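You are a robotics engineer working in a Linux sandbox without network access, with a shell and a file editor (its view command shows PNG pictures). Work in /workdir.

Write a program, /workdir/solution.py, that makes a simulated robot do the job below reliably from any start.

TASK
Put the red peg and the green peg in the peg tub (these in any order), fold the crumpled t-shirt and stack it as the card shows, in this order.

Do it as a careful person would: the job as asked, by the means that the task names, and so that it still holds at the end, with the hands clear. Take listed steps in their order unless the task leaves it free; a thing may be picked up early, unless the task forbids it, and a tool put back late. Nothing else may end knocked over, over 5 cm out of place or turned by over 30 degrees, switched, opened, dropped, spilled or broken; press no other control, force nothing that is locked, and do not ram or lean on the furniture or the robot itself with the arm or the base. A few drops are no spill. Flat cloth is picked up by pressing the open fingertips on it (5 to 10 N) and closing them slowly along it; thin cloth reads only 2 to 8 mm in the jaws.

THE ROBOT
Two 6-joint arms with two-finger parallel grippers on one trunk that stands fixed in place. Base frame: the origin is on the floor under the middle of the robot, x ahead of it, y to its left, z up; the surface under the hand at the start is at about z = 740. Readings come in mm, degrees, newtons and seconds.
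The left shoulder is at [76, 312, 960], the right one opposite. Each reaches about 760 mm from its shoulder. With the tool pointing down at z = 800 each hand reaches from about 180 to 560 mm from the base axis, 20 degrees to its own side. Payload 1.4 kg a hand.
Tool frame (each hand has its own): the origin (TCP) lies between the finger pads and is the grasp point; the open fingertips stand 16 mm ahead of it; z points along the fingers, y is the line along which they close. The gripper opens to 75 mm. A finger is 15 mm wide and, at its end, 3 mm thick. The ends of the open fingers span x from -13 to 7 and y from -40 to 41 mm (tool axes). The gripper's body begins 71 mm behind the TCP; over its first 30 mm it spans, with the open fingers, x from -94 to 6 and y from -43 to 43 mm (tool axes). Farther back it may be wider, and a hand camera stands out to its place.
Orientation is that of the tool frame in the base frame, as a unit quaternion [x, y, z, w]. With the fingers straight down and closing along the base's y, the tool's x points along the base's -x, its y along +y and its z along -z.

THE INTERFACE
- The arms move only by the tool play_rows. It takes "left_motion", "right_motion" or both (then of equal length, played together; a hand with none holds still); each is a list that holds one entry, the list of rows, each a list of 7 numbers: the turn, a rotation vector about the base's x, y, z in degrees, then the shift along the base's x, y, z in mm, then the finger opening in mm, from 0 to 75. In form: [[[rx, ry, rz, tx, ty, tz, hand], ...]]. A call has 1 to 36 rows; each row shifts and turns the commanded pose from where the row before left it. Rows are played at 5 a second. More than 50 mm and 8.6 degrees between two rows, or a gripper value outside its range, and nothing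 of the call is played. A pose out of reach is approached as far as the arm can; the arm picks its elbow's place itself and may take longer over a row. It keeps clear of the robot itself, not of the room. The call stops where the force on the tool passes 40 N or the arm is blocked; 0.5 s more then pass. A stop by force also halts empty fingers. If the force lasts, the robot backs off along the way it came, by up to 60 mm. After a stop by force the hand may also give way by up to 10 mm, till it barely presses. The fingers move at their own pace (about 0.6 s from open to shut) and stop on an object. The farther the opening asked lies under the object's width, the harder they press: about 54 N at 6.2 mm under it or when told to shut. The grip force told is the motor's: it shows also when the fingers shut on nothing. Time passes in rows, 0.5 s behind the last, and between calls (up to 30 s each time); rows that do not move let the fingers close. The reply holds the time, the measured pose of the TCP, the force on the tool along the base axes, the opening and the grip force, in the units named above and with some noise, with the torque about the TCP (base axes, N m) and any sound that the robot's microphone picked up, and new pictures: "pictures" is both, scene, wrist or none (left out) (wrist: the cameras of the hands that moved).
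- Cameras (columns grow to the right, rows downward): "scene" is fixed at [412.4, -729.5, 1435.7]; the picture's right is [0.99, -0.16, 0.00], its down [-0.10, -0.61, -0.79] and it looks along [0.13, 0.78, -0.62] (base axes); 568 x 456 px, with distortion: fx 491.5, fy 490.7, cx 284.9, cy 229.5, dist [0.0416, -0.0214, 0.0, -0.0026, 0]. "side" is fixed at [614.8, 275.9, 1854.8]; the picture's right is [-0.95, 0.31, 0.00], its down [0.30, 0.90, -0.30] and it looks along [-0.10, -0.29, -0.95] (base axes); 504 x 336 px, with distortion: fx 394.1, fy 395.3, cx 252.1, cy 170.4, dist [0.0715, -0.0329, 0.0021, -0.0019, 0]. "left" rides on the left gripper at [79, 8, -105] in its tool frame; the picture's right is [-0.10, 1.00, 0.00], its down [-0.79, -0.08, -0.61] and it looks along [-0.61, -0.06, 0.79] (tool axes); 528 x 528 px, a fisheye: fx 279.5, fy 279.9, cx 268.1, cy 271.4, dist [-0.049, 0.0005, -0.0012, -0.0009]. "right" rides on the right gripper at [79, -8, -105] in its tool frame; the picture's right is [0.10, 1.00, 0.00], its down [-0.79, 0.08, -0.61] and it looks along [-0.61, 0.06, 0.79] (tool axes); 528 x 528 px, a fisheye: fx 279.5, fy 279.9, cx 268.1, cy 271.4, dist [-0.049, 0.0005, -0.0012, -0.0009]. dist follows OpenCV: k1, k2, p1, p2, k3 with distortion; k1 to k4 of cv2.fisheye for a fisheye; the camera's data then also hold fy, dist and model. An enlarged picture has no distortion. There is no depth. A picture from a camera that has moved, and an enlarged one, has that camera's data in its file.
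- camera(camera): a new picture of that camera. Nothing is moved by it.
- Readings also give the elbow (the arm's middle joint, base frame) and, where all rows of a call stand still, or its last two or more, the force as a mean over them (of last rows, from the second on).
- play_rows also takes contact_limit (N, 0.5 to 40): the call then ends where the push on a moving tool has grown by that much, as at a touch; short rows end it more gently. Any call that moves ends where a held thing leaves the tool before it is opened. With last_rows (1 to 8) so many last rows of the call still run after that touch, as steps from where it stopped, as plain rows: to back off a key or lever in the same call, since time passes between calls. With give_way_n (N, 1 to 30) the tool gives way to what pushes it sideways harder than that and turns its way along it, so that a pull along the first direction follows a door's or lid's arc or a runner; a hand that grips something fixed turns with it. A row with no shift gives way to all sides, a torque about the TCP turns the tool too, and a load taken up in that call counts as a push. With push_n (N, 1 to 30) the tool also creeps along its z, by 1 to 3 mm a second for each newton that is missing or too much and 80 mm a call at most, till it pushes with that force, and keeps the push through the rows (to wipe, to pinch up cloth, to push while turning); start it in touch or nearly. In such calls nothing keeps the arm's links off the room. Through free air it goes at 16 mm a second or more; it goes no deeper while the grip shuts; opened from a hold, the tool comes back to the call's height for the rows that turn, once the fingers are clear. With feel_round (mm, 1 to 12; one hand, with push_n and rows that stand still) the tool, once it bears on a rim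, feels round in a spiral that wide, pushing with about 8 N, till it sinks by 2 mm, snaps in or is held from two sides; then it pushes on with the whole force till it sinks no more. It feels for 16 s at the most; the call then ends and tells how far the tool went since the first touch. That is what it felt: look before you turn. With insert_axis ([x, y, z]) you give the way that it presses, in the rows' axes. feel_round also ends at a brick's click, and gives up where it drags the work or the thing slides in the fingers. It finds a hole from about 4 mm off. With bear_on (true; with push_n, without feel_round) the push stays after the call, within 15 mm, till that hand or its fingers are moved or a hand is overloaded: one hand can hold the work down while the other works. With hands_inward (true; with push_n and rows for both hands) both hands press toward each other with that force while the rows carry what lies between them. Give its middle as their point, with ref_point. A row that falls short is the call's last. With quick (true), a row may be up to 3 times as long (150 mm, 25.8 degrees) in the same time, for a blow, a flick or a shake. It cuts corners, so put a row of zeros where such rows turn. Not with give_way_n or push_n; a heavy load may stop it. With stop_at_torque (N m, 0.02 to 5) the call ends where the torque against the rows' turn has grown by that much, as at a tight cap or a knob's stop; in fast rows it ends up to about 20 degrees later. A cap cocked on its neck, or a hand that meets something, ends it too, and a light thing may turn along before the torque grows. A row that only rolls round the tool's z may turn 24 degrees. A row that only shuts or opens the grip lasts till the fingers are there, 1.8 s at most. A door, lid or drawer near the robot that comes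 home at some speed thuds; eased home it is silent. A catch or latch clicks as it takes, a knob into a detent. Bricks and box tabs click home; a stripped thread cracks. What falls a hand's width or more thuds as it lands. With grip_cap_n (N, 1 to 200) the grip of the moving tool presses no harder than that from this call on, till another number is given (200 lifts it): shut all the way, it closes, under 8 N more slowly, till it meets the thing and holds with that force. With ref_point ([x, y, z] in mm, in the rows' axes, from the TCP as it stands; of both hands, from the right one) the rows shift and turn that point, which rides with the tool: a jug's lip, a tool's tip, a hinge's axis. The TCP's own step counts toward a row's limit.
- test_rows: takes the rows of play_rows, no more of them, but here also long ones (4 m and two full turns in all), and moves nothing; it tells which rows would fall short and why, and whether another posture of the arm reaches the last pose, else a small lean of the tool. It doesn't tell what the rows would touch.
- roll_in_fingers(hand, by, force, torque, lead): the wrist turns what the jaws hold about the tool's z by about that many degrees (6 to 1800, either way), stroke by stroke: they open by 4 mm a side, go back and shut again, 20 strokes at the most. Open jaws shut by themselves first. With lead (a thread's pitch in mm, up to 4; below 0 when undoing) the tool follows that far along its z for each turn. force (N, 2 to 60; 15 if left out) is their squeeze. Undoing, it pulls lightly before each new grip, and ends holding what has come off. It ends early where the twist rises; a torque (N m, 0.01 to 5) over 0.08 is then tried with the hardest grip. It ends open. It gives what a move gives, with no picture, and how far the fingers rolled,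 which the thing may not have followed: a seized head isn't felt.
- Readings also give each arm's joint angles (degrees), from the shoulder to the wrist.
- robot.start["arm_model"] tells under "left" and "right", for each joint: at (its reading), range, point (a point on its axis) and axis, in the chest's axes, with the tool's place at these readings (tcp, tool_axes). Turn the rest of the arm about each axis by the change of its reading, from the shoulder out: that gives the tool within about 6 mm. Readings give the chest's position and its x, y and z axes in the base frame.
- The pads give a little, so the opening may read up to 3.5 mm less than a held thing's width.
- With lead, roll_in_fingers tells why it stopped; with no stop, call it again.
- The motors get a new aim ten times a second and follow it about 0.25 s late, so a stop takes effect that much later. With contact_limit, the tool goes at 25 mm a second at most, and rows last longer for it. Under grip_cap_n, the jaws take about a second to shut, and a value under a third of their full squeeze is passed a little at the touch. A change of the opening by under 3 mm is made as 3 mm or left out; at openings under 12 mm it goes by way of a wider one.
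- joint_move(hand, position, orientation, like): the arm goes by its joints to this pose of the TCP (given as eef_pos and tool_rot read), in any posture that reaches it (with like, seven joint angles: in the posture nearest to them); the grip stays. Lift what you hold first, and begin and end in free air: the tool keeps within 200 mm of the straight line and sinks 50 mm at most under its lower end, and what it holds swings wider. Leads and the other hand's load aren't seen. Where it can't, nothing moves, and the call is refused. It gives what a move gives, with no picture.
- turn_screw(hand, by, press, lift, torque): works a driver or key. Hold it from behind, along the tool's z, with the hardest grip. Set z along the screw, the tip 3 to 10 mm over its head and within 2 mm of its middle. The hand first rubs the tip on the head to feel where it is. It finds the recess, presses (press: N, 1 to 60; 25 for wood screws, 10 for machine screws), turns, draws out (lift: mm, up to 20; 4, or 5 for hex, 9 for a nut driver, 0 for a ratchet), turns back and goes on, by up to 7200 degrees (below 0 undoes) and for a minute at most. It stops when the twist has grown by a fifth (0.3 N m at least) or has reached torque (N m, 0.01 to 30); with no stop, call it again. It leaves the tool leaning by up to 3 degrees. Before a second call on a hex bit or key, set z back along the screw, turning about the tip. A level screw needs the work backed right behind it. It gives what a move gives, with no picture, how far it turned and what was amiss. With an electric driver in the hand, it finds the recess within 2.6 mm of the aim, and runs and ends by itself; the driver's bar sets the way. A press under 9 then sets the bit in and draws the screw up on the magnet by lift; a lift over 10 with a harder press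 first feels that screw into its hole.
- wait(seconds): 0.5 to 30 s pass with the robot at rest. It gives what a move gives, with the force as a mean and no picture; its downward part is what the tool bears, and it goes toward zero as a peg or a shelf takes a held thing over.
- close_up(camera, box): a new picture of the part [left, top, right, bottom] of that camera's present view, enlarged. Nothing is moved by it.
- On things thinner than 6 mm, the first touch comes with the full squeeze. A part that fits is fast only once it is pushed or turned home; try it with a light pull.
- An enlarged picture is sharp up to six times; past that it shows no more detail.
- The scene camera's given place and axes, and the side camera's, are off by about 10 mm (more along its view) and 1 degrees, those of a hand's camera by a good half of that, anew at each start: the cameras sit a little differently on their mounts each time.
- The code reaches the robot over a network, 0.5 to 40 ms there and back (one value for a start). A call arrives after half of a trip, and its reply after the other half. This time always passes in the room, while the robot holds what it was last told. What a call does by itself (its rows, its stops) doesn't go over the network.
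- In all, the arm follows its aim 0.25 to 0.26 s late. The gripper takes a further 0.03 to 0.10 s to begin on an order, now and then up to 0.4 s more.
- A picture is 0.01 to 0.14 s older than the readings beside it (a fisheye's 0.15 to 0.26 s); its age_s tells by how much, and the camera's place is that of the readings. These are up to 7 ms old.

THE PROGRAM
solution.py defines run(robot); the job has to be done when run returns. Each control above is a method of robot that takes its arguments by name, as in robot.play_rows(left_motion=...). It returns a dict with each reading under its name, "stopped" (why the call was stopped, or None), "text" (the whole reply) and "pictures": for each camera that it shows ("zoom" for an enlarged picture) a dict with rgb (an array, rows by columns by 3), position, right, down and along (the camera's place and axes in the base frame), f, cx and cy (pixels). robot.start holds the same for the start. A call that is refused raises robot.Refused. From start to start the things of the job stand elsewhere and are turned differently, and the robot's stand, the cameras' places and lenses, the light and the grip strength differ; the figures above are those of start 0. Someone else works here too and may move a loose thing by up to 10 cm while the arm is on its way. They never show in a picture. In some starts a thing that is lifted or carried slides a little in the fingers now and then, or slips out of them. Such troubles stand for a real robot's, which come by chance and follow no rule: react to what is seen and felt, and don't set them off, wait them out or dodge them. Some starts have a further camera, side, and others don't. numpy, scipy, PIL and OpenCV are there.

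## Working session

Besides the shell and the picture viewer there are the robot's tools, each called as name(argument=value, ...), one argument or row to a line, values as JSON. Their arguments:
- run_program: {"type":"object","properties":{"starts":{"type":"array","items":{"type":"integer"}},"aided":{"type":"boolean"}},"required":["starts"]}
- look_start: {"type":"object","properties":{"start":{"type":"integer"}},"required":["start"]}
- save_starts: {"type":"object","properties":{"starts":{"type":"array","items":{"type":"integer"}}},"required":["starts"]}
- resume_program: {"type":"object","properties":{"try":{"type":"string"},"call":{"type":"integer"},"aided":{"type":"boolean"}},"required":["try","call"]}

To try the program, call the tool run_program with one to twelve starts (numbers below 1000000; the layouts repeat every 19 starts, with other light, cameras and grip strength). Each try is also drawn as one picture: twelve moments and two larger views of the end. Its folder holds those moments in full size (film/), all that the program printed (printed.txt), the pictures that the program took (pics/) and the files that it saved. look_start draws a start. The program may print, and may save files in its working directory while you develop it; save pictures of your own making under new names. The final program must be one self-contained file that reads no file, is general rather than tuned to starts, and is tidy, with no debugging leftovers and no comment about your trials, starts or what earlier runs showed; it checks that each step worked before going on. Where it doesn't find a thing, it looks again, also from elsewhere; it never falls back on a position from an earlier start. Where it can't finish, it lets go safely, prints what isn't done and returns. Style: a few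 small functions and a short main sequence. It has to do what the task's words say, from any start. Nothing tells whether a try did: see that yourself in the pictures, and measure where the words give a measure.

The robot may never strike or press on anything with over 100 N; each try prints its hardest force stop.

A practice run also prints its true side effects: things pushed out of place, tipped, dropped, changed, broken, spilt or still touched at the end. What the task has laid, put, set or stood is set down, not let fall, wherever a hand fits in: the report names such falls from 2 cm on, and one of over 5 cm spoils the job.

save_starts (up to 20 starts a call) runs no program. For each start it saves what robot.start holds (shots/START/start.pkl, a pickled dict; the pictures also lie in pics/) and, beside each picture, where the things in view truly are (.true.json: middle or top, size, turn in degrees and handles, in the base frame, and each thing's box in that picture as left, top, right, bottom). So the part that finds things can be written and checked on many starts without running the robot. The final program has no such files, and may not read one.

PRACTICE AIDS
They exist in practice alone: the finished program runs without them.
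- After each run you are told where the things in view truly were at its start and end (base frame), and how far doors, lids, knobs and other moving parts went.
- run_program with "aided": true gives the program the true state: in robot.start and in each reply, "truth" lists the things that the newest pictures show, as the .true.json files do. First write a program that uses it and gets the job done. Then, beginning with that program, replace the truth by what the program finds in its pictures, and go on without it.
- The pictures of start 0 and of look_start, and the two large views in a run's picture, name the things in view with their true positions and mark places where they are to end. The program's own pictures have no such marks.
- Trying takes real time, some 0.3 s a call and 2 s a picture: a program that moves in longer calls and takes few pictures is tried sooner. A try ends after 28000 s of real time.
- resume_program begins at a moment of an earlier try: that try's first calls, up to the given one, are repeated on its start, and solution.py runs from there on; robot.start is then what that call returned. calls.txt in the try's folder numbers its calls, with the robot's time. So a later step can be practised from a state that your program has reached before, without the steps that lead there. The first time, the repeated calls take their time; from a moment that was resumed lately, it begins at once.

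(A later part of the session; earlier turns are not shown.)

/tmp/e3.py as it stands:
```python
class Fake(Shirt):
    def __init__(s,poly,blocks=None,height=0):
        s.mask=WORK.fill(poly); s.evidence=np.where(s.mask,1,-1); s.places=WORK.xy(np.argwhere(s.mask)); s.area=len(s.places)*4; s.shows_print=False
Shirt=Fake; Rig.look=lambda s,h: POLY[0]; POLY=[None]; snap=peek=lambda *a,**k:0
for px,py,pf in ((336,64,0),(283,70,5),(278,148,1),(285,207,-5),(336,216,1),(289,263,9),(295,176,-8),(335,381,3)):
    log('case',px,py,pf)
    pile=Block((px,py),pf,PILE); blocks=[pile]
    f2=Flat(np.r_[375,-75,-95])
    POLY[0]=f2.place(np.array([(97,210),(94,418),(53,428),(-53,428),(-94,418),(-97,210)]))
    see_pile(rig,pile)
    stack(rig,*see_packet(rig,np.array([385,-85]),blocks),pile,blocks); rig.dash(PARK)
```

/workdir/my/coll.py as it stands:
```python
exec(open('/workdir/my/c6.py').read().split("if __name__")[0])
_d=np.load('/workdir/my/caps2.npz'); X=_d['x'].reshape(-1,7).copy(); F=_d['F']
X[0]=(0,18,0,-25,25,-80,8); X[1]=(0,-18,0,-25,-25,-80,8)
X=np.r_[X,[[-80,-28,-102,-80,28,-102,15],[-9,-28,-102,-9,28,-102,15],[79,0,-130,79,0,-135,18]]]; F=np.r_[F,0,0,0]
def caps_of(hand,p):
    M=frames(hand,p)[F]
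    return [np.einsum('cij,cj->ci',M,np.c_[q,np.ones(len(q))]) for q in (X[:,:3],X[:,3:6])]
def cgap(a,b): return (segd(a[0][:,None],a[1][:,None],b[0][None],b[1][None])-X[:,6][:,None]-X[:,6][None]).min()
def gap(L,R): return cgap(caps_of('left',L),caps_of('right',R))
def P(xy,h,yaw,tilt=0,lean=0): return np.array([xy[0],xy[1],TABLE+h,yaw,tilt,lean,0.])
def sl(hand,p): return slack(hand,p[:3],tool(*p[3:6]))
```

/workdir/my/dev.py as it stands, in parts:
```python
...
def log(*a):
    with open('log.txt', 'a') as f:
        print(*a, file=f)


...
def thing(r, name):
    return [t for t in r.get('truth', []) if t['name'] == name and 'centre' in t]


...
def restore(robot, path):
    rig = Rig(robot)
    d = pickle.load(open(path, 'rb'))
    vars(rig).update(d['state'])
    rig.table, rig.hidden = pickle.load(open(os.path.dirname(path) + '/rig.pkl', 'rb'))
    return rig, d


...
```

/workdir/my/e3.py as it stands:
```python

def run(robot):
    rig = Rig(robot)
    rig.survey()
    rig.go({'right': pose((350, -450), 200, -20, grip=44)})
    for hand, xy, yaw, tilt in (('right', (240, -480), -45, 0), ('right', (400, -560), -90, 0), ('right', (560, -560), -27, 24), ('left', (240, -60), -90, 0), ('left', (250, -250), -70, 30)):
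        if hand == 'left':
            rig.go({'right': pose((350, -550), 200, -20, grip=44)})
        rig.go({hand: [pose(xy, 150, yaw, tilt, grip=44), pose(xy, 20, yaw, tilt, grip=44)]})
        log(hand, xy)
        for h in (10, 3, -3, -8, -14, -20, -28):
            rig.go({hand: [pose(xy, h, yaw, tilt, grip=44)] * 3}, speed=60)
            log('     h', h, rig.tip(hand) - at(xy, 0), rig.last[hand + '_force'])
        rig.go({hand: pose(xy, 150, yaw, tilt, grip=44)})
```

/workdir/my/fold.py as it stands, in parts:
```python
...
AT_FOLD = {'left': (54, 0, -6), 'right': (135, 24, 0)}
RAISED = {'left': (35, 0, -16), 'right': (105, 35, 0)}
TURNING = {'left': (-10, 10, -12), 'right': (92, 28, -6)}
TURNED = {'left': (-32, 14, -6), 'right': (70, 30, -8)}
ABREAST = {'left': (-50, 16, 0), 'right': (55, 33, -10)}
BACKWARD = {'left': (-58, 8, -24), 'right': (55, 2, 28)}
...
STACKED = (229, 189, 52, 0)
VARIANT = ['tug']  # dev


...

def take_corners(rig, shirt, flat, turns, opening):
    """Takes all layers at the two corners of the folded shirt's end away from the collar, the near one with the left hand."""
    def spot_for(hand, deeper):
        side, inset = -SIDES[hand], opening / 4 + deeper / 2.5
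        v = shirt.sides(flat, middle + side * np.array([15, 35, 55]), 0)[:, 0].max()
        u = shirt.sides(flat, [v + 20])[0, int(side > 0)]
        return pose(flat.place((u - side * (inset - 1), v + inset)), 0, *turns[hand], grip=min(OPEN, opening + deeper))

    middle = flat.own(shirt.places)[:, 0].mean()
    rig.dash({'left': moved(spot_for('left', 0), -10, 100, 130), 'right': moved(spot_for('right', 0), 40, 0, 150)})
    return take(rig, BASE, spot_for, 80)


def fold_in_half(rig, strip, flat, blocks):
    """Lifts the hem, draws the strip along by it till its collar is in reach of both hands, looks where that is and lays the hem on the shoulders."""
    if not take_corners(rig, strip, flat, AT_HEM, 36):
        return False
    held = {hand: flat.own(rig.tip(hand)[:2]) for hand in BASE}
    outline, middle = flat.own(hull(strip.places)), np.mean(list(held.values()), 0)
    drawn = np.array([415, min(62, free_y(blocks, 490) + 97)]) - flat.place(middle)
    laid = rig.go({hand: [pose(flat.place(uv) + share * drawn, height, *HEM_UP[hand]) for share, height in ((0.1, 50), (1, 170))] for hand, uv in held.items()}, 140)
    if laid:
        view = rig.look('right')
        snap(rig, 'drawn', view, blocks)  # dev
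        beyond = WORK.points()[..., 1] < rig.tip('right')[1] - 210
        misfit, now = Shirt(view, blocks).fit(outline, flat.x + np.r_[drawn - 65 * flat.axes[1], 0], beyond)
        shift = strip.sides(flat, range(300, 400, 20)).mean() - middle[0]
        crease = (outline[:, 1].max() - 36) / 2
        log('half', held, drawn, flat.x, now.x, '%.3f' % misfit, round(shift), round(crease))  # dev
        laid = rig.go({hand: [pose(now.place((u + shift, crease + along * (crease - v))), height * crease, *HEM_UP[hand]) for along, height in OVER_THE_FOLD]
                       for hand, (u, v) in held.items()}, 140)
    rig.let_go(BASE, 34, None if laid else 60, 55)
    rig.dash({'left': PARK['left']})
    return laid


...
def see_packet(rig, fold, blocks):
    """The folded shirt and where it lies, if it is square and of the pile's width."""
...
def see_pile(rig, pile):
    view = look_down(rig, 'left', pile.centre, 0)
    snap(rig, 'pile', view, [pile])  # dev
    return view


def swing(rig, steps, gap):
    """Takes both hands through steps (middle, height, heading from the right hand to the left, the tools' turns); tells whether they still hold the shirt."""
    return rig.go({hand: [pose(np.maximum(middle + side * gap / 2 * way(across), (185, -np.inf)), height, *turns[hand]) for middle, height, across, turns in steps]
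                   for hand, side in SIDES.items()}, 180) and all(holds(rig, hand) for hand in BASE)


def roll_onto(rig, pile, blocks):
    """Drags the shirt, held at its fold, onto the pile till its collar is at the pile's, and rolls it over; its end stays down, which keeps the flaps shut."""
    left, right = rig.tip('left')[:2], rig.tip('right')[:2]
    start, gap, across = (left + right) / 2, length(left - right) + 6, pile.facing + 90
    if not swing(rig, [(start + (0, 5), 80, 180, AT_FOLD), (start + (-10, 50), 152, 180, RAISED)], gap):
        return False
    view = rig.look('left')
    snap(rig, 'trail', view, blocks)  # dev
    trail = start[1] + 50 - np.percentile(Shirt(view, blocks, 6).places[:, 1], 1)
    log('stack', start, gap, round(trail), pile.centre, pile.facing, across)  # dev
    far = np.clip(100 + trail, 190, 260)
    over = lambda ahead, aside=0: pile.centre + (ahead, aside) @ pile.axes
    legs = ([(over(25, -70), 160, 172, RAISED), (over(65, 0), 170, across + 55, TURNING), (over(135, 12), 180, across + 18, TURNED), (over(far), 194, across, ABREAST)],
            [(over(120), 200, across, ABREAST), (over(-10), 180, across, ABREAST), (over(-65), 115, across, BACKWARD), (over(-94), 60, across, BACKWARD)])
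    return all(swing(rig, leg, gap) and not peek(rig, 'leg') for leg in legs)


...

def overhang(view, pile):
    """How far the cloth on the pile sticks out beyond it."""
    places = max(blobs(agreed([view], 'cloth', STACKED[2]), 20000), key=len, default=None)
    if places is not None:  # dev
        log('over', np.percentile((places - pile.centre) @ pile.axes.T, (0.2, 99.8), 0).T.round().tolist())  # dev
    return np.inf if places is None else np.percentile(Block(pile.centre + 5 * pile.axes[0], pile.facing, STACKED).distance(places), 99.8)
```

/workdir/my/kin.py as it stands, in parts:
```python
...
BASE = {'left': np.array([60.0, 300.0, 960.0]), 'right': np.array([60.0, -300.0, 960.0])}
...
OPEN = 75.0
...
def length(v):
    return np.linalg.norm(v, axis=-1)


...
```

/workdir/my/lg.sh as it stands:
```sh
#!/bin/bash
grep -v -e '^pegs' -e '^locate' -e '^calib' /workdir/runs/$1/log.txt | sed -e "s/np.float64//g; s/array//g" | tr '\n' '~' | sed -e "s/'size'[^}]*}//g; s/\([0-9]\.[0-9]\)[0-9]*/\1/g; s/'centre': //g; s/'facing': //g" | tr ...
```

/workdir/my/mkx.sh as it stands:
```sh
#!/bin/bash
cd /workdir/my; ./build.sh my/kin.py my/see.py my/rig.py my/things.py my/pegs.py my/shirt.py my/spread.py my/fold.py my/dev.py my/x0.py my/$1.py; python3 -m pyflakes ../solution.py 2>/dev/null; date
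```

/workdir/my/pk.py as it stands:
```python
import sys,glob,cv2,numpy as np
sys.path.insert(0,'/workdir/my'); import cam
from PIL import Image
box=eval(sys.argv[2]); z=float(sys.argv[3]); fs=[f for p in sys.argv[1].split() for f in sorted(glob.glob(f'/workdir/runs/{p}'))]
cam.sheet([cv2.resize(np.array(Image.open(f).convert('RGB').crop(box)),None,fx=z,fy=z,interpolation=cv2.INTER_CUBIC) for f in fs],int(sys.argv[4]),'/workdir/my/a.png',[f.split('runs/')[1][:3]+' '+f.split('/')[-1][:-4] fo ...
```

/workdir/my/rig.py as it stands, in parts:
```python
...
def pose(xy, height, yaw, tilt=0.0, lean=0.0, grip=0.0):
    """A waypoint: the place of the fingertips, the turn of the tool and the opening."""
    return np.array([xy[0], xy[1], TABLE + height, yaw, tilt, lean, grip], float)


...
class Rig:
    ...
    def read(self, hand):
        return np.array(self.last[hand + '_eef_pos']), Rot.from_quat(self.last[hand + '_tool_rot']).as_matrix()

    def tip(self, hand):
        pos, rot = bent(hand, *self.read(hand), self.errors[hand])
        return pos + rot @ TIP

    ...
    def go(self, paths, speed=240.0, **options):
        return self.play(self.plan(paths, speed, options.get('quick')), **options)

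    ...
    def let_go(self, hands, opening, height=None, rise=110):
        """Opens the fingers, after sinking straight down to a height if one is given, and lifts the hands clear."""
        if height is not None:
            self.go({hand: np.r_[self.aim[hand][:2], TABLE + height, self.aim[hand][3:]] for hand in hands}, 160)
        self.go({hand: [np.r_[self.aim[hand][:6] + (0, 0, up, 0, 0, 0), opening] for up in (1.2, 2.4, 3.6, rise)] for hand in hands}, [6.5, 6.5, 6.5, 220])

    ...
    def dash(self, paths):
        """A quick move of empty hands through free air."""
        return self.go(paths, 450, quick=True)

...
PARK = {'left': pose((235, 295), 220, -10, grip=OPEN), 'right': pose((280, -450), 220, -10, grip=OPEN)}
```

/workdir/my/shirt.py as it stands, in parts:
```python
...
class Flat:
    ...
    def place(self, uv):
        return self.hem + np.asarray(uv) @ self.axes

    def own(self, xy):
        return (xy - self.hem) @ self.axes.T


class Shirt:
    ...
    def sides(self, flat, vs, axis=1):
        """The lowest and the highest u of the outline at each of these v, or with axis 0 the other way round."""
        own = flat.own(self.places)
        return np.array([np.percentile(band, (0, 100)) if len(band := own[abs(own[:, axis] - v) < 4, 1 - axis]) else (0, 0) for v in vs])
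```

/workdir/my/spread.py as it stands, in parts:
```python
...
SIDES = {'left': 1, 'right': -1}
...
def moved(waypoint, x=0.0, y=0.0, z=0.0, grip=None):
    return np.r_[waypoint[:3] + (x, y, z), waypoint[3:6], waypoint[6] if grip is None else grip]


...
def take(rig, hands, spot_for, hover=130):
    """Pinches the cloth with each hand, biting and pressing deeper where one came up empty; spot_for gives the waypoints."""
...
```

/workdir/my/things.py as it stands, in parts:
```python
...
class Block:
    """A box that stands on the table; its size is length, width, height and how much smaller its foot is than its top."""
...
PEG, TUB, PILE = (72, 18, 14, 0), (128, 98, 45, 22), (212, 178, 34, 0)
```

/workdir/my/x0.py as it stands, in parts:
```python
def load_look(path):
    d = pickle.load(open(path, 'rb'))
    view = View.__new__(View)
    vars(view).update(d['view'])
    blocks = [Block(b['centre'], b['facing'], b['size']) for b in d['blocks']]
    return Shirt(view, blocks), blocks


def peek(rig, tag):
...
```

```bash
cd /workdir; python3 - <<'E'
from PIL import Image
import glob
fs=sorted(glob.glob('runs/044_start12/pics/*'))
print(fs)
E
python3 my/pk.py '044_start12/p0*.png' '(130,130,430,380)' 2 2; cp my/a.png my/c.png; ls runs/044_start12/film
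```

```text
['runs/044_start12/pics/180_scene.json', 'runs/044_start12/pics/180_scene.png', 'runs/044_start12/pics/183_right.json', 'runs/044_start12/pics/183_right.png', 'runs/044_start12/pics/184_scene.json', 'runs/044_start12/pics/184_scene.png', 'runs/044_start12/pics/198_left.json', 'runs/044_start12/pics/198_left.png', 'runs/044_start12/pics/199_scene.json', 'runs/044_start12/pics/199_scene.png', 'runs/044_start12/pics/201_scene.json', 'runs/044_start12/pics/201_scene.png', 'runs/044_start12/pics/203_scene.json', 'runs/044_start12/pics/203_scene.png', 'runs/044_start12/pics/207_left.json', 'runs/044_start12/pics/207_left.png', 'runs/044_start12/pics/208_scene.json', 'runs/044_start12/pics/208_scene.png']
00_218s.png
01_218s.png
02_218s.png
03_222s.png
04_234s.png
05_240s.png
06_240s.png
07_244s.png
08_248s.png
09_253s.png
10_253s.png
11_253s.png
```

View /workdir/runs/044_start12/film.png

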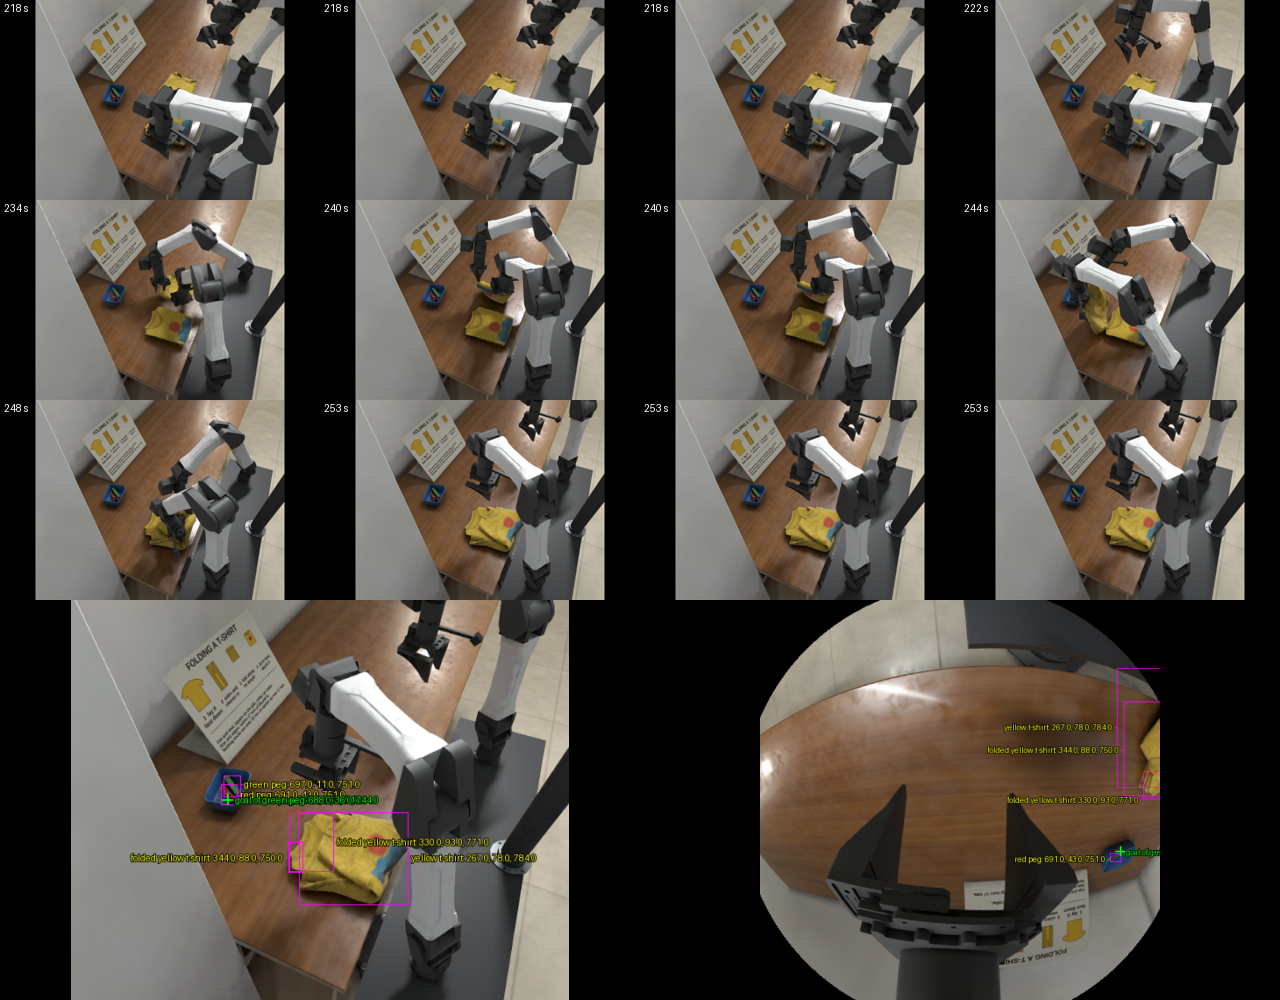

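```bash
cd /workdir; python3 - <<'E'
from PIL import Image
ims=[Image.open('runs/044_start12/pics/%s.png'%n) for n in ('183_right','198_left','207_left')]
w=Image.new('RGB',(528*3,528+456))
for i,m in enumerate(ims): w.paste(m,(528*i,0))
for i,n in enumerate(('199_scene','201_scene','203_scene')):
    m=Image.open('runs/044_start12/pics/%s.png'%n).crop((150,130,414,358)).resize((528,456),Image.LANCZOS); w.paste(m,(528*i,528))
w.save('my/a.png')
E
```

```text
(no output)
```

View /workdir/my/a.png

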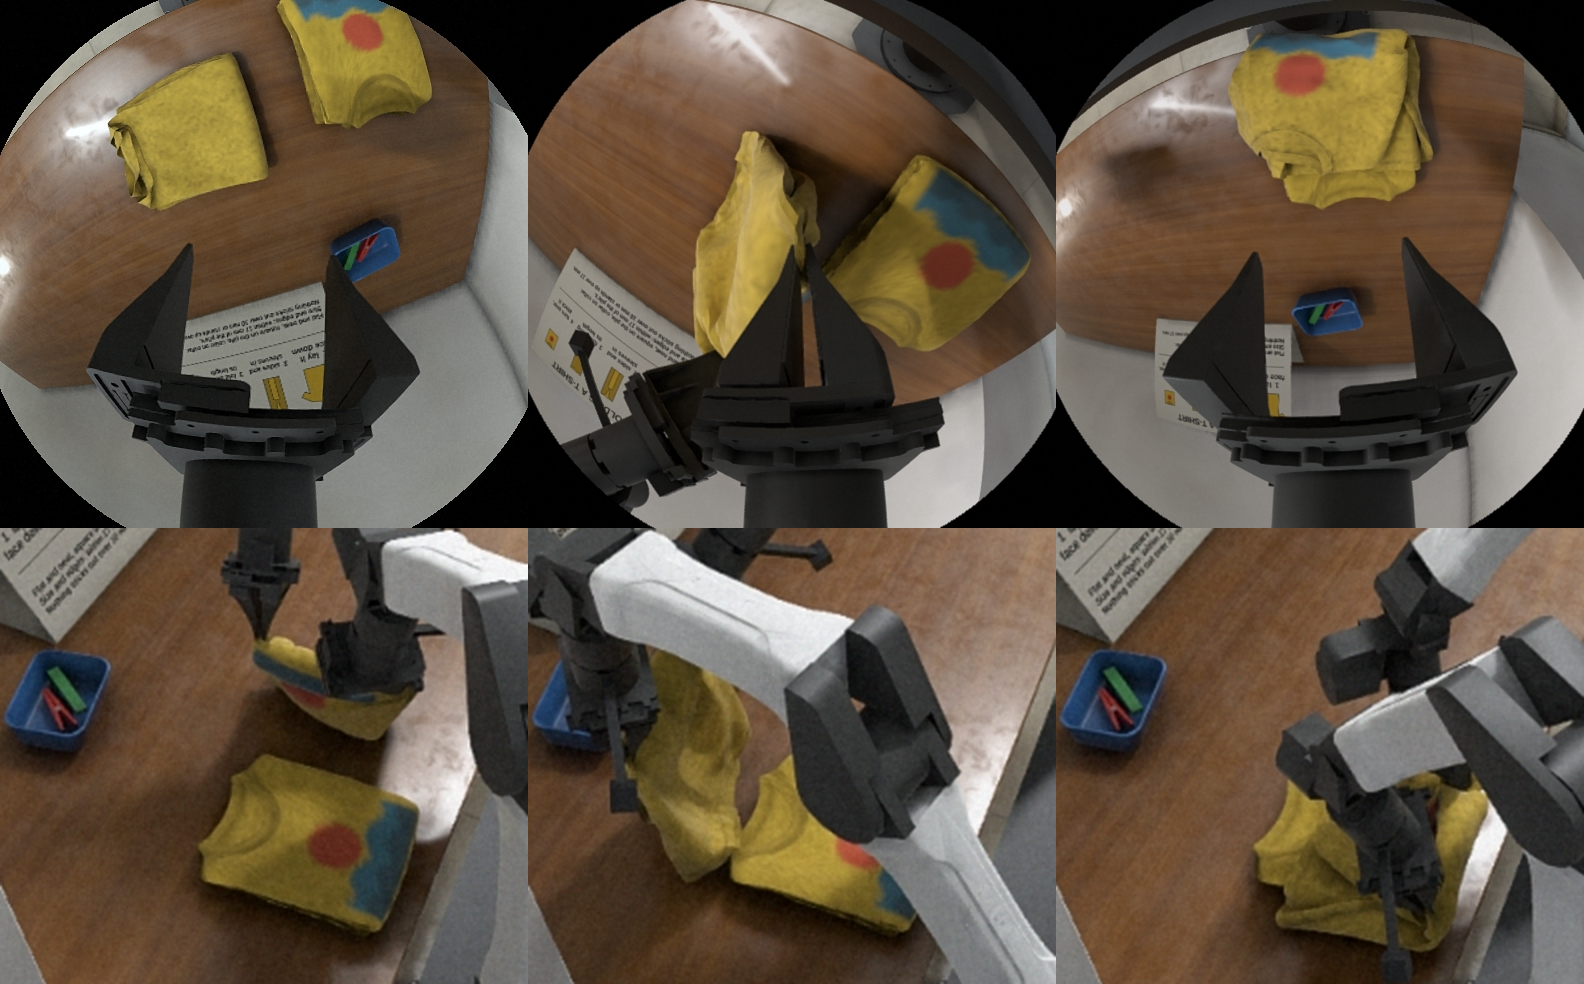

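```bash
cd /workdir
python3 - <<'E'
import re
s=open('my/fold.py').read()
a=s.index('def take_corners'); b=s.index('def fold_in_half')
s=s[:a]+'''def take_corners(rig, shirt, flat, turns, opening, bite):
    """Takes all layers at the two corners of the folded shirt's end away from the collar, the near one with the left hand."""
    def spot_for(hand, deeper):
        side, inset = -SIDES[hand], bite + deeper / 2.5
        v = shirt.sides(flat, middle + side * np.array([15, 35, 55]), 0)[:, 0].max()
        u = shirt.sides(flat, [v + 20])[0, int(side > 0)]
        return pose(flat.place((u - side * (inset - 1), v + inset)), 0, *turns[hand], grip=min(OPEN, opening + deeper))

    middle = flat.own(shirt.places)[:, 0].mean()
    rig.dash({'left': moved(spot_for('left', 0), -10, 100, 130), 'right': moved(spot_for('right', 0), 40, 0, 150)})
    return take(rig, BASE, spot_for, 80)


'''+s[b:]
s=s.replace('AT_HEM, 36)','AT_HEM, 36, 9)')
a=s.index('def roll_onto'); b=s.index('def overhang')
s=s[:a]+'''def roll_onto(rig, pile, hanging):
    """Drags the shirt, held at its fold, over the pile till its end drops behind it, and rolls it back onto it; that end stays down, which keeps the flaps shut."""
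    left, right = rig.tip('left')[:2], rig.tip('right')[:2]
    start, gap, across = (left + right) / 2, length(left - right) + 6, pile.facing + 90
    over = lambda ahead, aside=0: pile.centre + (ahead, aside) @ pile.axes
    swing(rig, [(start + (0, 5), 70, 180, AT_FOLD), (start + (-5, 35), 0.6 * hanging, 180, RAISED)], gap)  # dev
    peek(rig, 'lifted')  # dev
    return swing(rig, [(over(25, -70), 0.66 * hanging, 172, RAISED), (over(65), 42 + 0.52 * hanging, across + 55, TURNING), (over(135, 12), 42 + 0.56 * hanging, across + 18, TURNED),
                       (over(115 + 0.55 * hanging), 42 + 0.56 * hanging, across, ABREAST), (over(115 + 0.68 * hanging), 0.66 * hanging, across, ABREAST)], gap) and not peek(rig, 'far') and swing(rig, [
                       (over(115 + 0.25 * hanging), 0.82 * hanging, across, ABREAST), (over(40), 0.85 * hanging, across, ABREAST), (over(-55), 120, across, BACKWARD), (over(-94), 60, across, BACKWARD)], gap)


def stack(rig, shirt, flat, pile, blocks):
    if not take_corners(rig, shirt, flat, AT_FOLD, *FOLD_PINCH):
        return False
    held = np.array([flat.own(rig.tip(hand)[:2]) for hand in BASE])
    hanging = np.percentile(flat.own(shirt.places)[:, 1], 99) - held[:, 1].mean()
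    log('held', held.round().tolist(), round(hanging))  # dev
    laid = roll_onto(rig, pile, hanging)
    rig.let_go(BASE, 34, None if laid else 80)
    return laid


'''+s[b:]
s=s.replace("VARIANT = ['tug']  # dev","VARIANT = ['tug']  # dev\nFOLD_PINCH = [66, 18]")
open('my/fold.py','w').write(s)
E
python3 my/mock.py "$(cat /tmp/e3.py)" | tail -30; grep -n -e SLACK -e GAP /tmp/mock_start16/log.txt | cut -c1-400| head -20; my/mkx.sh x4
```

```text
126:  [169.2|1] l [590 485 934] e[0 0 0 0 0 0] F[-1  1 -1] w3.0 f0 r [599 304 934] e[0 0 0 0 0 0] F[0 0 0] w3.0 f0  SLACK right 23 [579 306 931] -4 SLACK right 24 [599 304 933] -10
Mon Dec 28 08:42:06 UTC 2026
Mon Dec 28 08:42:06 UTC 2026
```

```bash
cd /workdir; python3 my/mock.py "$(cat /tmp/e3.py)" | tail -30; grep -n -e SLACK -e GAP -e case /tmp/mock_start16/log.txt | sed 's/e\[[^]]*\] F\[[^]]*\] w[0-9.]* f0//g' | cut -c1-400| head -30
```

```text
2:case 336 64 0
17:case 283 70 5
28:  [37.0|0] l [524 175 870]  r [539   8 870]   GAP 31 9 [302 130 886 -15  10 -10   0] [427  29 886  86  28  -6   0]
32:case 278 148 1
47:case 285 207 -5
62:case 336 216 1
77:case 289 263 9
92:case 295 176 -8
107:case 335 381 3
118:  [168.8|1] l [580 478 870]  r [588 311 870]   SLACK right 25 [562 309 892] -1 SLACK right 26 [588 310 870] -10
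119:  [172.5|2] l [237 460 800]  r [245 293 800]   SLACK right 0 [560 309 880] -0
```

resume_program(
  try="041_start12",
  call=148,
  aided=true,
)

```text
start 12: the program ran to its end; ended at 243 s after 18 calls; force stops 0; side effects: green peg was let fall 3 cm into its place; picture: runs/045_start12/film.png
truly, at the start (base frame, mm): red peg middle [578.0, 63.0, 747.0], turned 88.0 degrees; peg tub top [690.0, 37.0, 744.0], turned -78.0 degrees; green peg middle [407.0, -87.0, 747.0], turned -104.0 degrees; yellow t-shirt middle [485.0, -233.0, 768.0], its own corners (two of the hem, then the upper outer ends) [[442.0, -269.0, 741.0], [435.0, -154.0, 742.0], [428.0, -157.0, 742.0], [516.0, -274.0, 741.0]], the middle of its top edge [558.0, -213.0, 745.0], 19% lying open; folded yellow t-shirt middle [330.0, 93.0, 771.0], turned -86.0 degrees; folded yellow t-shirt middle [344.0, 88.0, 750.0], turned -88.0 degrees
truly, at the end (base frame, mm): red peg middle [691.0, 43.0, 751.0], turned 148.0 degrees; peg tub top [688.0, 36.0, 744.0], turned -77.0 degrees; green peg middle [697.0, 11.0, 751.0], turned -28.0 degrees; yellow t-shirt middle [295.0, 107.0, 796.0], its own corners (two of the hem, then the upper outer ends) [[365.0, 153.0, 791.0], [396.0, 86.0, 789.0], [313.0, 164.0, 793.0], [302.0, 80.0, 801.0]], the middle of its top edge [400.0, 126.0, 783.0], 26% lying open; folded yellow t-shirt middle [330.0, 93.0, 771.0], turned -86.0 degrees; folded yellow t-shirt middle [344.0, 88.0, 750.0], turned -88.0 degrees
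```

```bash
cd /workdir; my/lg.sh 045_start12 260; cat > my/mont.py <<'E'
import sys,glob,json
from PIL import Image
# mont.py RUN : scene peeks (cropped) + last wrist picture
run=sys.argv[1]; box=eval(sys.argv[2]) if len(sys.argv)>2 else (150,130,414,358)
ps=sorted(glob.glob('/workdir/runs/%s/p[0-9]*.png'%run))
ims=[Image.open(p).crop(box).resize((462,400),Image.LANCZOS) for p in ps]
ims.append(Image.open(sorted(glob.glob('/workdir/runs/%s/pics/*_scene.png'%run))[-1]).crop(box).resize((462,400),Image.LANCZOS))
w=sorted(glob.glob('/workdir/runs/%s/pics/*_left.png'%run))
if w: ims.append(Image.open(w[-1]).crop((140,0,404,228)).resize((462,400),Image.LANCZOS))
c=min(len(ims),4 if len(ims)!=5 and len(ims)!=6 else 3)
o=Image.new('RGB',(462*c,400*((len(ims)+c-1)//c)))
for i,m in enumerate(ims): o.paste(m,(462*(i%c),400*(i//c)))
o.save('/workdir/my/a.png')
E
python3 my/mont.py 045_start12
```

```text
  [220.4|4] r [ 400 -109 1015] e[-1  1  0  0  0  0] F[6 4 5] w75.0 f0 l [235 295 962] e[0 0 2 0 0 0] F[ 2 -1  1] w74.8 f0
## 1 packet t=221.4 open 0.2 top 780.0 [[365, -270, 743], [385, -276, 744], [328, -203, 758], [414, -152, 745], [383, -266, 742]]
packet [ 383.2 -181.3  -94.3] 0.1 190 [[-100, -100, -101, -96, -91, -85, -75], [94, 96, 92, 90, 89, 91, 89]] [[115, 114, 114, 114, 113, 116], [303, 313, 311, 320, 328, 316]]
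  [223.8|11] l [296   4 870] e[ 1 -2  0  0  0  0] F[-4  3 -1] w66.8 f0 r [ 510 -103  892] e[0 1 2 0 0 0] F[-5 -2 -1] w67.0 f0
  [224.7|12] l [308 -91 821] e[3 3 1 0 0 0] F[-4  6 -1] w66.8 f0 r [ 470 -103  820] e[ 0  1  0  0 -1  0] F[7 3 0] w67.0 f0
pinch {'left': ([304.9, -93.4, 740. ,  54. ,   0. ,  -6. ,  66. ]), 'right': ([ 469.3, -105.2,  740. ,  135. ,   24. ,    0. ,   66. ])}
  [226.0|22] l [306 -97 749] e[ 1 -3  7 -1  0  0] F[0 1 4] w66.8 f0 r [ 473 -103  751] e[ 3  2  9  0 -1  0] F[2 2 4] w67.0 f0
  [228.2|49] l [ 321 -106  752] e[ 15 -12  13  -3  -3   1] F[ 4 -4  1] w7.0 f42 r [ 459 -109  751] e[-10  -4  10  -1   2  -1] F[ 0 -1  5] w4.7 f57
held [[-67.0, 145.0], [70.0, 137.0]] 177
  [230.2|71] l [319 -72 845] e[ 5  1 -2  1 -1  1] F[ 6 -6 -1] w6.8 f40 r [449 -76 843] e[-8 -4 -4 -1  2  1] F[7 2 0] w4.5 f57
## lifted t=230.2 top 874.0 [[361, -183, 743], [382, -188, 742], [326, -132, 778], [406, -77, 787], [379, -178, 742]] H-H 21 S-S 97
  [234.3|111] l [553 179 858] e[-2 -4  1 -1  0  1] F[-11   2  -2] w6.6 f40 r [566  46 863] e[-3  6  5  1  0  1] F[8 7 0] w4.3 f57
## far t=234.3 top 890.0 [[467, 121, 743], [461, 81, 742], [506, 163, 772], [570, 95, 798], [481, 97, 742]] H-H 40 S-S 96
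  [238.1|145] l [237 148 803] e[ 9 -2  3 -1 -2  0] F[ 0 -1  3] w6.5 f40 r [249  15 801] e[ 8  7  1  2 -2  0] F[6 5 0] w4.2 f57
  [239.8|159] l [225 152 906] e[-2  1 -4  0  0  0] F[-3  0 -3] w33.5 f0 r [239   9 905] e[-1  0 -5  0  0  0] F[-1  0 -3] w34.2 f0
stacked True
  [241.5|163] l [ 326   90 1014] e[-1  1 -1  0  0  0] F[-6  4 -4] w74.8 f0 r [ 281 -450  959] e[ 0  0 -1  0  0  0] F[-5  3 -3] w75.0 f0
## 4 pile t=242.5 open 0.2 top 837.0 [[365, 153, 791], [396, 86, 789], [313, 164, 793], [302, 80, 801], [400, 126, 783]]
over [[-116.0, 101.0], [-84.0, 121.0]]
overhang 26.9
[{'name': 'yellow t-shirt', [295.0, 107.0, 796.0], 'corners': [[371.0, 206.0, 791.0], [213.0, 183.0, 805.0], [235.0, 1.0, 795.0], [427.0, 52.0, 794.0]], 'top_z': 837.0, 'own_corners': [[365.0, 153.0, 791.0], [396.0, 86.0, 789.0], [313.0, 164.0, 793.0], [302.0,
```

View /workdir/my/a.png

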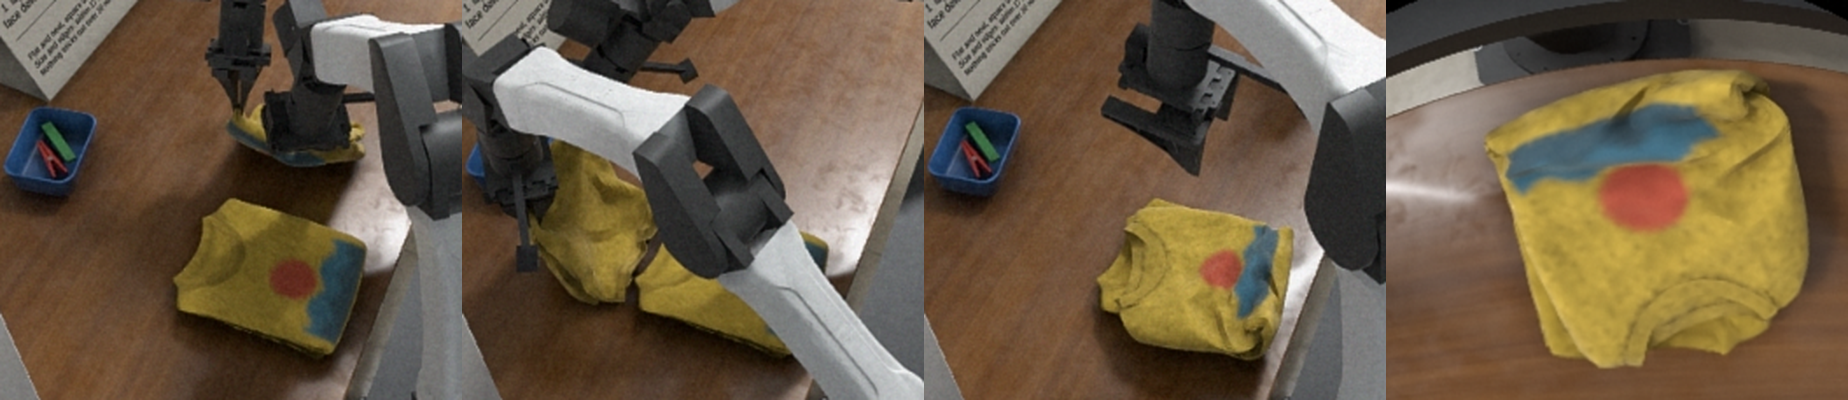

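```bash
cd /workdir; cat > my/x5.py <<'E'


def stack1(rig, shirt, flat, pile, blocks):
    own = flat.own(shirt.places)
    u = shirt.sides(flat, range(130, 220, 20)).mean()
    v = np.median(shirt.sides(flat, u + np.array([-20, 0, 20]), 0)[:, 0])
    yaw = flat.facing + 90
    spot_for = lambda hand, deeper: pose(flat.place((u, v + 14 + deeper / 2)), 0, yaw, 0, 0, grip=44 + deeper)
    rig.dash({'right': PARK['right']})
    if not take(rig, ['left'], spot_for, 110):
        return False
    L = np.percentile(own[:, 1], 99) - flat.own(rig.tip('left')[:2])[1]
    log('held', flat.own(rig.tip('left')[:2]), u, v, L)
    start = rig.tip('left')[:2]
    over = lambda ahead, aside=0: pile.centre + (ahead, aside) @ pile.axes
    f = pile.facing
    rig.go({'left': [pose(start + (0, 5), 70, yaw), pose(start + (-5, 35), 0.6 * L, yaw)]}, 180)
    peek(rig, 'lifted')
    rig.go({'left': [pose(over(25, -70), 0.66 * L, f - 10), pose(over(65), 42 + 0.52 * L, f - 35), pose(over(135, 12), 42 + 0.56 * L, f - 72), pose(over(115 + 0.55 * L), 42 + 0.56 * L, f - 90), pose(over(115 + 0.68 * L), 0.66 * L, f - 90)]}, 180)
    peek(rig, 'far')
    rig.go({'left': [pose(over(115 + 0.25 * L), 0.82 * L, f - 90), pose(over(40), 0.85 * L, f - 90), pose(over(-55), 120, f - 90), pose(over(-94), 60, f - 90, 0, -15)]}, 180)
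    peek(rig, 'laid')
    rig.let_go(['left'], 34)
    return True


def main(robot):
    path = '/workdir/runs/041_start12/k05_packet.pkl'
    rig, d = restore(robot, path)
    shirt, blocks = load_look(path)
    pile = Block((327.2, 88.5), 5.5, PILE)
    packet = see_packet(rig, np.array([385, -85]), blocks)
    log('stacked', packet and stack1(rig, *packet, pile, blocks))
    log('overhang', overhang(see_pile(rig, pile), pile))
    log(thing(rig.last, 'yellow t-shirt'))
E
my/mkx.sh x5
```

```text
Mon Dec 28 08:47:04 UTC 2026
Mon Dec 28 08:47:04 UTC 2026
```

resume_program(
  try="041_start12",
  call=148,
  aided=true,
)

```text
start 12: the program ran to its end; ended at 241 s after 19 calls; force stops 0; side effects: green peg was let fall 3 cm into its place; picture: runs/046_start12/film.png
truly, at the start (base frame, mm): red peg middle [578.0, 63.0, 747.0], turned 88.0 degrees; peg tub top [690.0, 37.0, 744.0], turned -78.0 degrees; green peg middle [407.0, -87.0, 747.0], turned -104.0 degrees; yellow t-shirt middle [485.0, -233.0, 768.0], its own corners (two of the hem, then the upper outer ends) [[442.0, -269.0, 741.0], [435.0, -154.0, 742.0], [428.0, -157.0, 742.0], [516.0, -274.0, 741.0]], the middle of its top edge [558.0, -213.0, 745.0], 19% lying open; folded yellow t-shirt middle [330.0, 93.0, 771.0], turned -86.0 degrees; folded yellow t-shirt middle [344.0, 88.0, 750.0], turned -88.0 degrees
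truly, at the end (base frame, mm): red peg middle [691.0, 43.0, 751.0], turned 148.0 degrees; peg tub top [688.0, 36.0, 744.0], turned -77.0 degrees; green peg middle [697.0, 11.0, 751.0], turned -28.0 degrees; yellow t-shirt middle [311.0, 70.0, 798.0], its own corners (two of the hem, then the upper outer ends) [[402.0, 52.0, 797.0], [409.0, 22.0, 795.0], [353.0, 111.0, 804.0], [288.0, 50.0, 809.0]], the middle of its top edge [398.0, 28.0, 804.0], 23% lying open; folded yellow t-shirt middle [330.0, 93.0, 771.0], turned -86.0 degrees; folded yellow t-shirt middle [344.0, 88.0, 750.0], turned -88.0 degrees
```

```bash
cd /workdir; my/lg.sh 046_start12 260; python3 my/mont.py 046_start12
```

```text
  [220.4|3] r [ 400 -109 1015] e[-1  1  0  0  0  0] F[4 2 4] w75.0 f0 l [235 296 962] e[0 1 2 0 0 0] F[ 2 -1  1] w74.8 f0
## 1 packet t=221.4 open 0.2 top 780.0 [[365, -270, 743], [385, -276, 744], [328, -203, 758], [414, -152, 745], [383, -266, 742]]
packet [ 380.6 -185.1  -94.3] 0.1 189 [[-98, -98, -99, -93, -89, -83, -72], [98, 98, 95, 93, 91, 93, 87]] [[111, 110, 110, 110, 110, 112], [297, 311, 307, 315, 324, 314]]
  [223.2|9] r [ 282 -454  960] e[ 1 -4  0 -1  0  0] F[-2  1 -1] w75.0 f0
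  [224.7|10] l [388 -89 850] e[1 5 0 0 0 0] F[ 6 -5  1] w43.8 f0
pinch {'left': ([386.9, -94.3, 740. ,  -4.3,   0. ,   0. ,  44. ])}
  [226.3|17] l [389 -95 750] e[ 2 -1  8  0  0  0] F[ 7 -6  1] w43.8 f0
  [228.0|30] l [391 -99 750] e[ 4 -4 11 -1 -1  0] F[ 0 -1  2] w4.1 f57
held [  3.9 128.4] -0.5 110.0 186.1
  [229.6|42] l [385 -66 848] e[-1 -2 -4  0  0  0] F[ 7 -8  0] w4.1 f57
## lifted t=229.6 top 871.0 [[380, -195, 744], [401, -199, 742], [335, -129, 759], [413, -94, 797], [398, -189, 742]] H-H 21 S-S 93
  [233.4|73] l [561 112 865] e[-7  1  2  0  1  0] F[-4  1  0] w3.9 f57
## far t=233.4 top 889.0 [[430, 48, 786], [440, 21, 768], [467, 120, 788], [548, 78, 810], [452, 34, 768]] H-H 33 S-S 93
  [236.5|108] l [240  80 802] e[ 6  1  2  0 -1  0] F[-3  2  2] w3.9 f57
## laid t=236.5 top 834.0 [[401, 52, 797], [408, 22, 796], [352, 111, 804], [285, 53, 808], [397, 28, 805]] H-H 30 S-S 88
  [238.4|131] l [234  83 911] e[0 3 1 1 0 0] F[ 0  0 -2] w33.9 f0
stacked True
  [239.8|135] l [ 323   90 1013] e[-4  1 -2  0  0  0] F[-3  1 -4] w75.0 f0 r [ 281 -455  960] e[ 1 -5  0  0  0  0] F[-1  0  0] w75.0 f0
## 5 pile t=240.8 open 0.2 top 830.0 [[402, 52, 797], [409, 22, 795], [353, 111, 804], [288, 50, 809], [398, 28, 804]]
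over [[-118.0, 99.0], [-113.0, 94.0]]
overhang 18.9
[{'name': 'yellow t-shirt', [311.0, 70.0, 798.0], 'corners': [[247.0, 175.0, 802.0], [215.0, -5.0, 804.0], [413.0, -9.0, 776.0], [394.0, 132.0, 800.0]], 'top_z': 830.0, 'own_corners': [[402.0, 52.0, 797.0], [409.0, 22.0, 795.0], [353.0, 111.0, 804.0], [288.0, 
```

View /workdir/my/a.png

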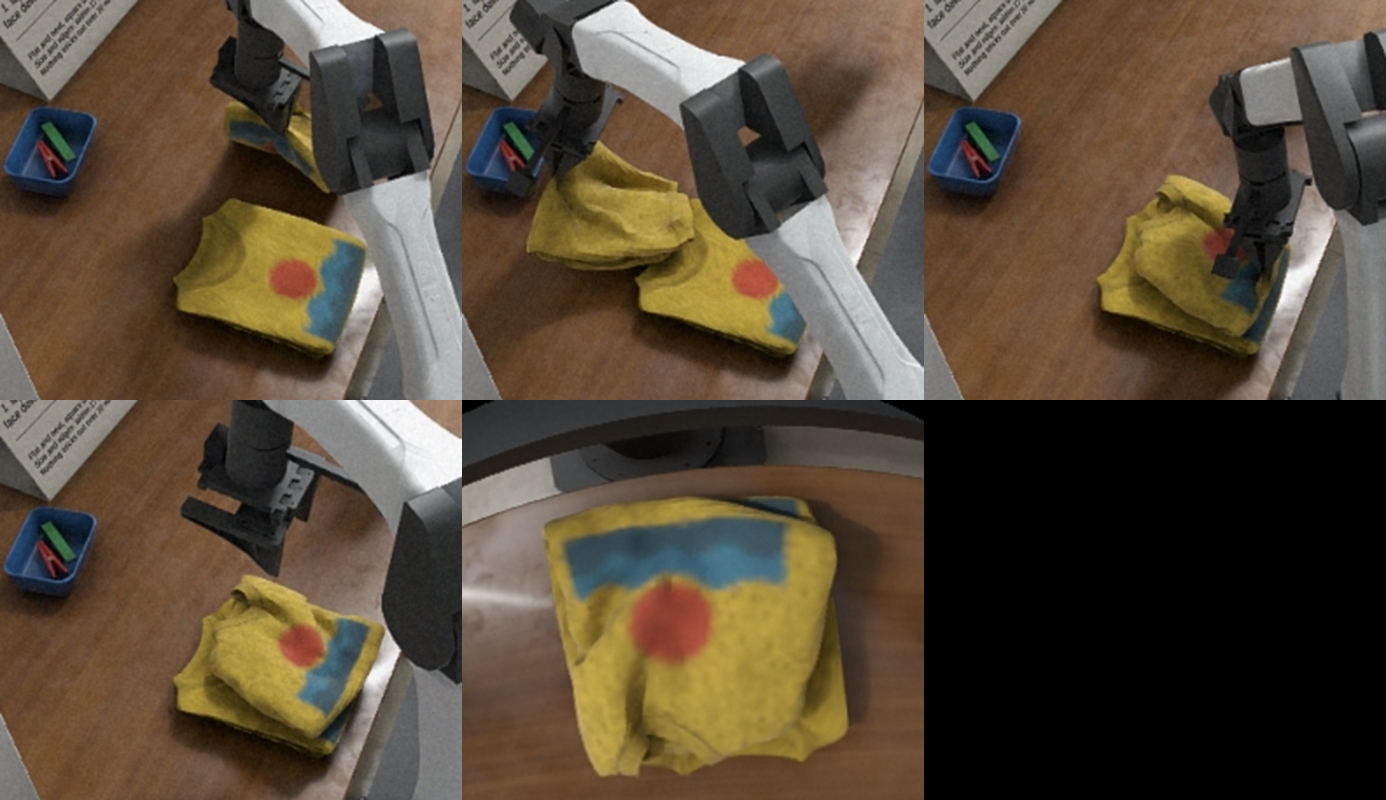

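```bash
cd /workdir; python3 - <<'E'
s=open('my/x5.py').read()
a=s.index("    rig.go({'left': [pose(start + (0, 5)"); b=s.index("    peek(rig, 'laid')")
s=s[:a]+'''    rig.go({'left': [pose(start + (0, 5), 70, yaw), pose(start + (-10, 35), 0.7 * L, yaw), pose(over(15, -75), 0.78 * L, f - 10), pose(over(35), 42 + 0.72 * L, f - 30), pose(over(80, 35), 42 + 0.76 * L, f - 65),
                     pose(over(140, 15), 42 + 0.74 * L, f - 90), pose(over(200), 0.76 * L, f - 90), pose(over(255), 0.74 * L, f - 90)]}, 180)
    peek(rig, 'far')
    rig.go({'left': [pose(over(190), 0.9 * L, f - 90), pose(over(100), 0.9 * L, f - 90), pose(over(20), 0.85 * L, f - 90), pose(over(-55), 120, f - 90), pose(over(-94), 60, f - 90, 0, -15)]}, 180)
'''+s[b:]
open('my/x5.py','w').write(s)
E
my/mkx.sh x5
```

```text
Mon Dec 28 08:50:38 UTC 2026
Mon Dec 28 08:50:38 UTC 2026
```

resume_program(
  try="041_start12",
  call=148,
  aided=true,
)

```text
start 12: the program ran to its end; ended at 241 s after 17 calls; force stops 0; side effects: green peg was let fall 3 cm into its place; picture: runs/047_start12/film.png
truly, at the start (base frame, mm): red peg middle [578.0, 63.0, 747.0], turned 88.0 degrees; peg tub top [690.0, 37.0, 744.0], turned -78.0 degrees; green peg middle [407.0, -87.0, 747.0], turned -104.0 degrees; yellow t-shirt middle [485.0, -233.0, 768.0], its own corners (two of the hem, then the upper outer ends) [[442.0, -269.0, 741.0], [435.0, -154.0, 742.0], [428.0, -157.0, 742.0], [516.0, -274.0, 741.0]], the middle of its top edge [558.0, -213.0, 745.0], 19% lying open; folded yellow t-shirt middle [330.0, 93.0, 771.0], turned -86.0 degrees; folded yellow t-shirt middle [344.0, 88.0, 750.0], turned -88.0 degrees
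truly, at the end (base frame, mm): red peg middle [691.0, 43.0, 751.0], turned 148.0 degrees; peg tub top [688.0, 36.0, 744.0], turned -77.0 degrees; green peg middle [697.0, 11.0, 751.0], turned -28.0 degrees; yellow t-shirt middle [308.0, 83.0, 796.0], its own corners (two of the hem, then the upper outer ends) [[412.0, 94.0, 790.0], [407.0, 45.0, 790.0], [343.0, 132.0, 799.0], [281.0, 56.0, 804.0]], the middle of its top edge [401.0, 63.0, 794.0], 25% lying open; folded yellow t-shirt middle [330.0, 93.0, 771.0], turned -86.0 degrees; folded yellow t-shirt middle [344.0, 88.0, 750.0], turned -88.0 degrees
```

```bash
cd /workdir; my/lg.sh 047_start12 260 | tail -n +8; python3 my/mont.py 047_start12
```

```text
  [228.0|37] l [390 -98 750] e[ 3 -3 12 -1 -1  0] F[0 0 2] w4.1 f57
held [  3.1 127.3] -0.5 110.0 187.3
  [233.5|95] l [574 113 879] e[-7  0  1  0  1  0] F[-7  4 -1] w3.9 f57
## far t=233.5 top 903.0 [[486, 93, 742], [489, 60, 741], [552, 146, 757], [579, 82, 828], [519, 71, 742]] H-H 33 S-S 99
  [236.8|132] l [237  79 804] e[ 3 -1  4  0 -1  0] F[0 0 2] w3.8 f57
## laid t=236.8 top 843.0 [[412, 94, 790], [407, 46, 791], [342, 132, 799], [279, 57, 804], [401, 64, 794]] H-H 48 S-S 98
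  [238.7|152] l [234  82 909] e[ 1  3 -1  0  0  0] F[-1  1 -1] w33.8 f0
stacked True
  [240.1|154] l [ 328   88 1012] e[ 1  0 -3  0  0  0] F[-5  3 -4] w75.0 f0 r [ 281 -455  959] e[ 0 -4 -1 -1  0  0] F[-1  0  0] w75.0 f0
## 4 pile t=241.1 open 0.2 top 831.0 [[412, 94, 790], [407, 45, 790], [343, 132, 799], [281, 56, 804], [401, 63, 794]]
over [[-113.0, 101.0], [-110.0, 101.0]]
overhang 15.5
[{'name': 'yellow t-shirt', [308.0, 83.0, 796.0], 'corners': [[417.0, 152.0, 783.0], [231.0, 175.0, 819.0], [223.0, -6.0, 806.0], [401.0, -14.0, 798.0]], 'top_z': 831.0, 'own_corners': [[412.0, 94.0, 790.0], [407.0, 45.0, 790.0], [343.0, 132.0, 799.0], [281.0,
```

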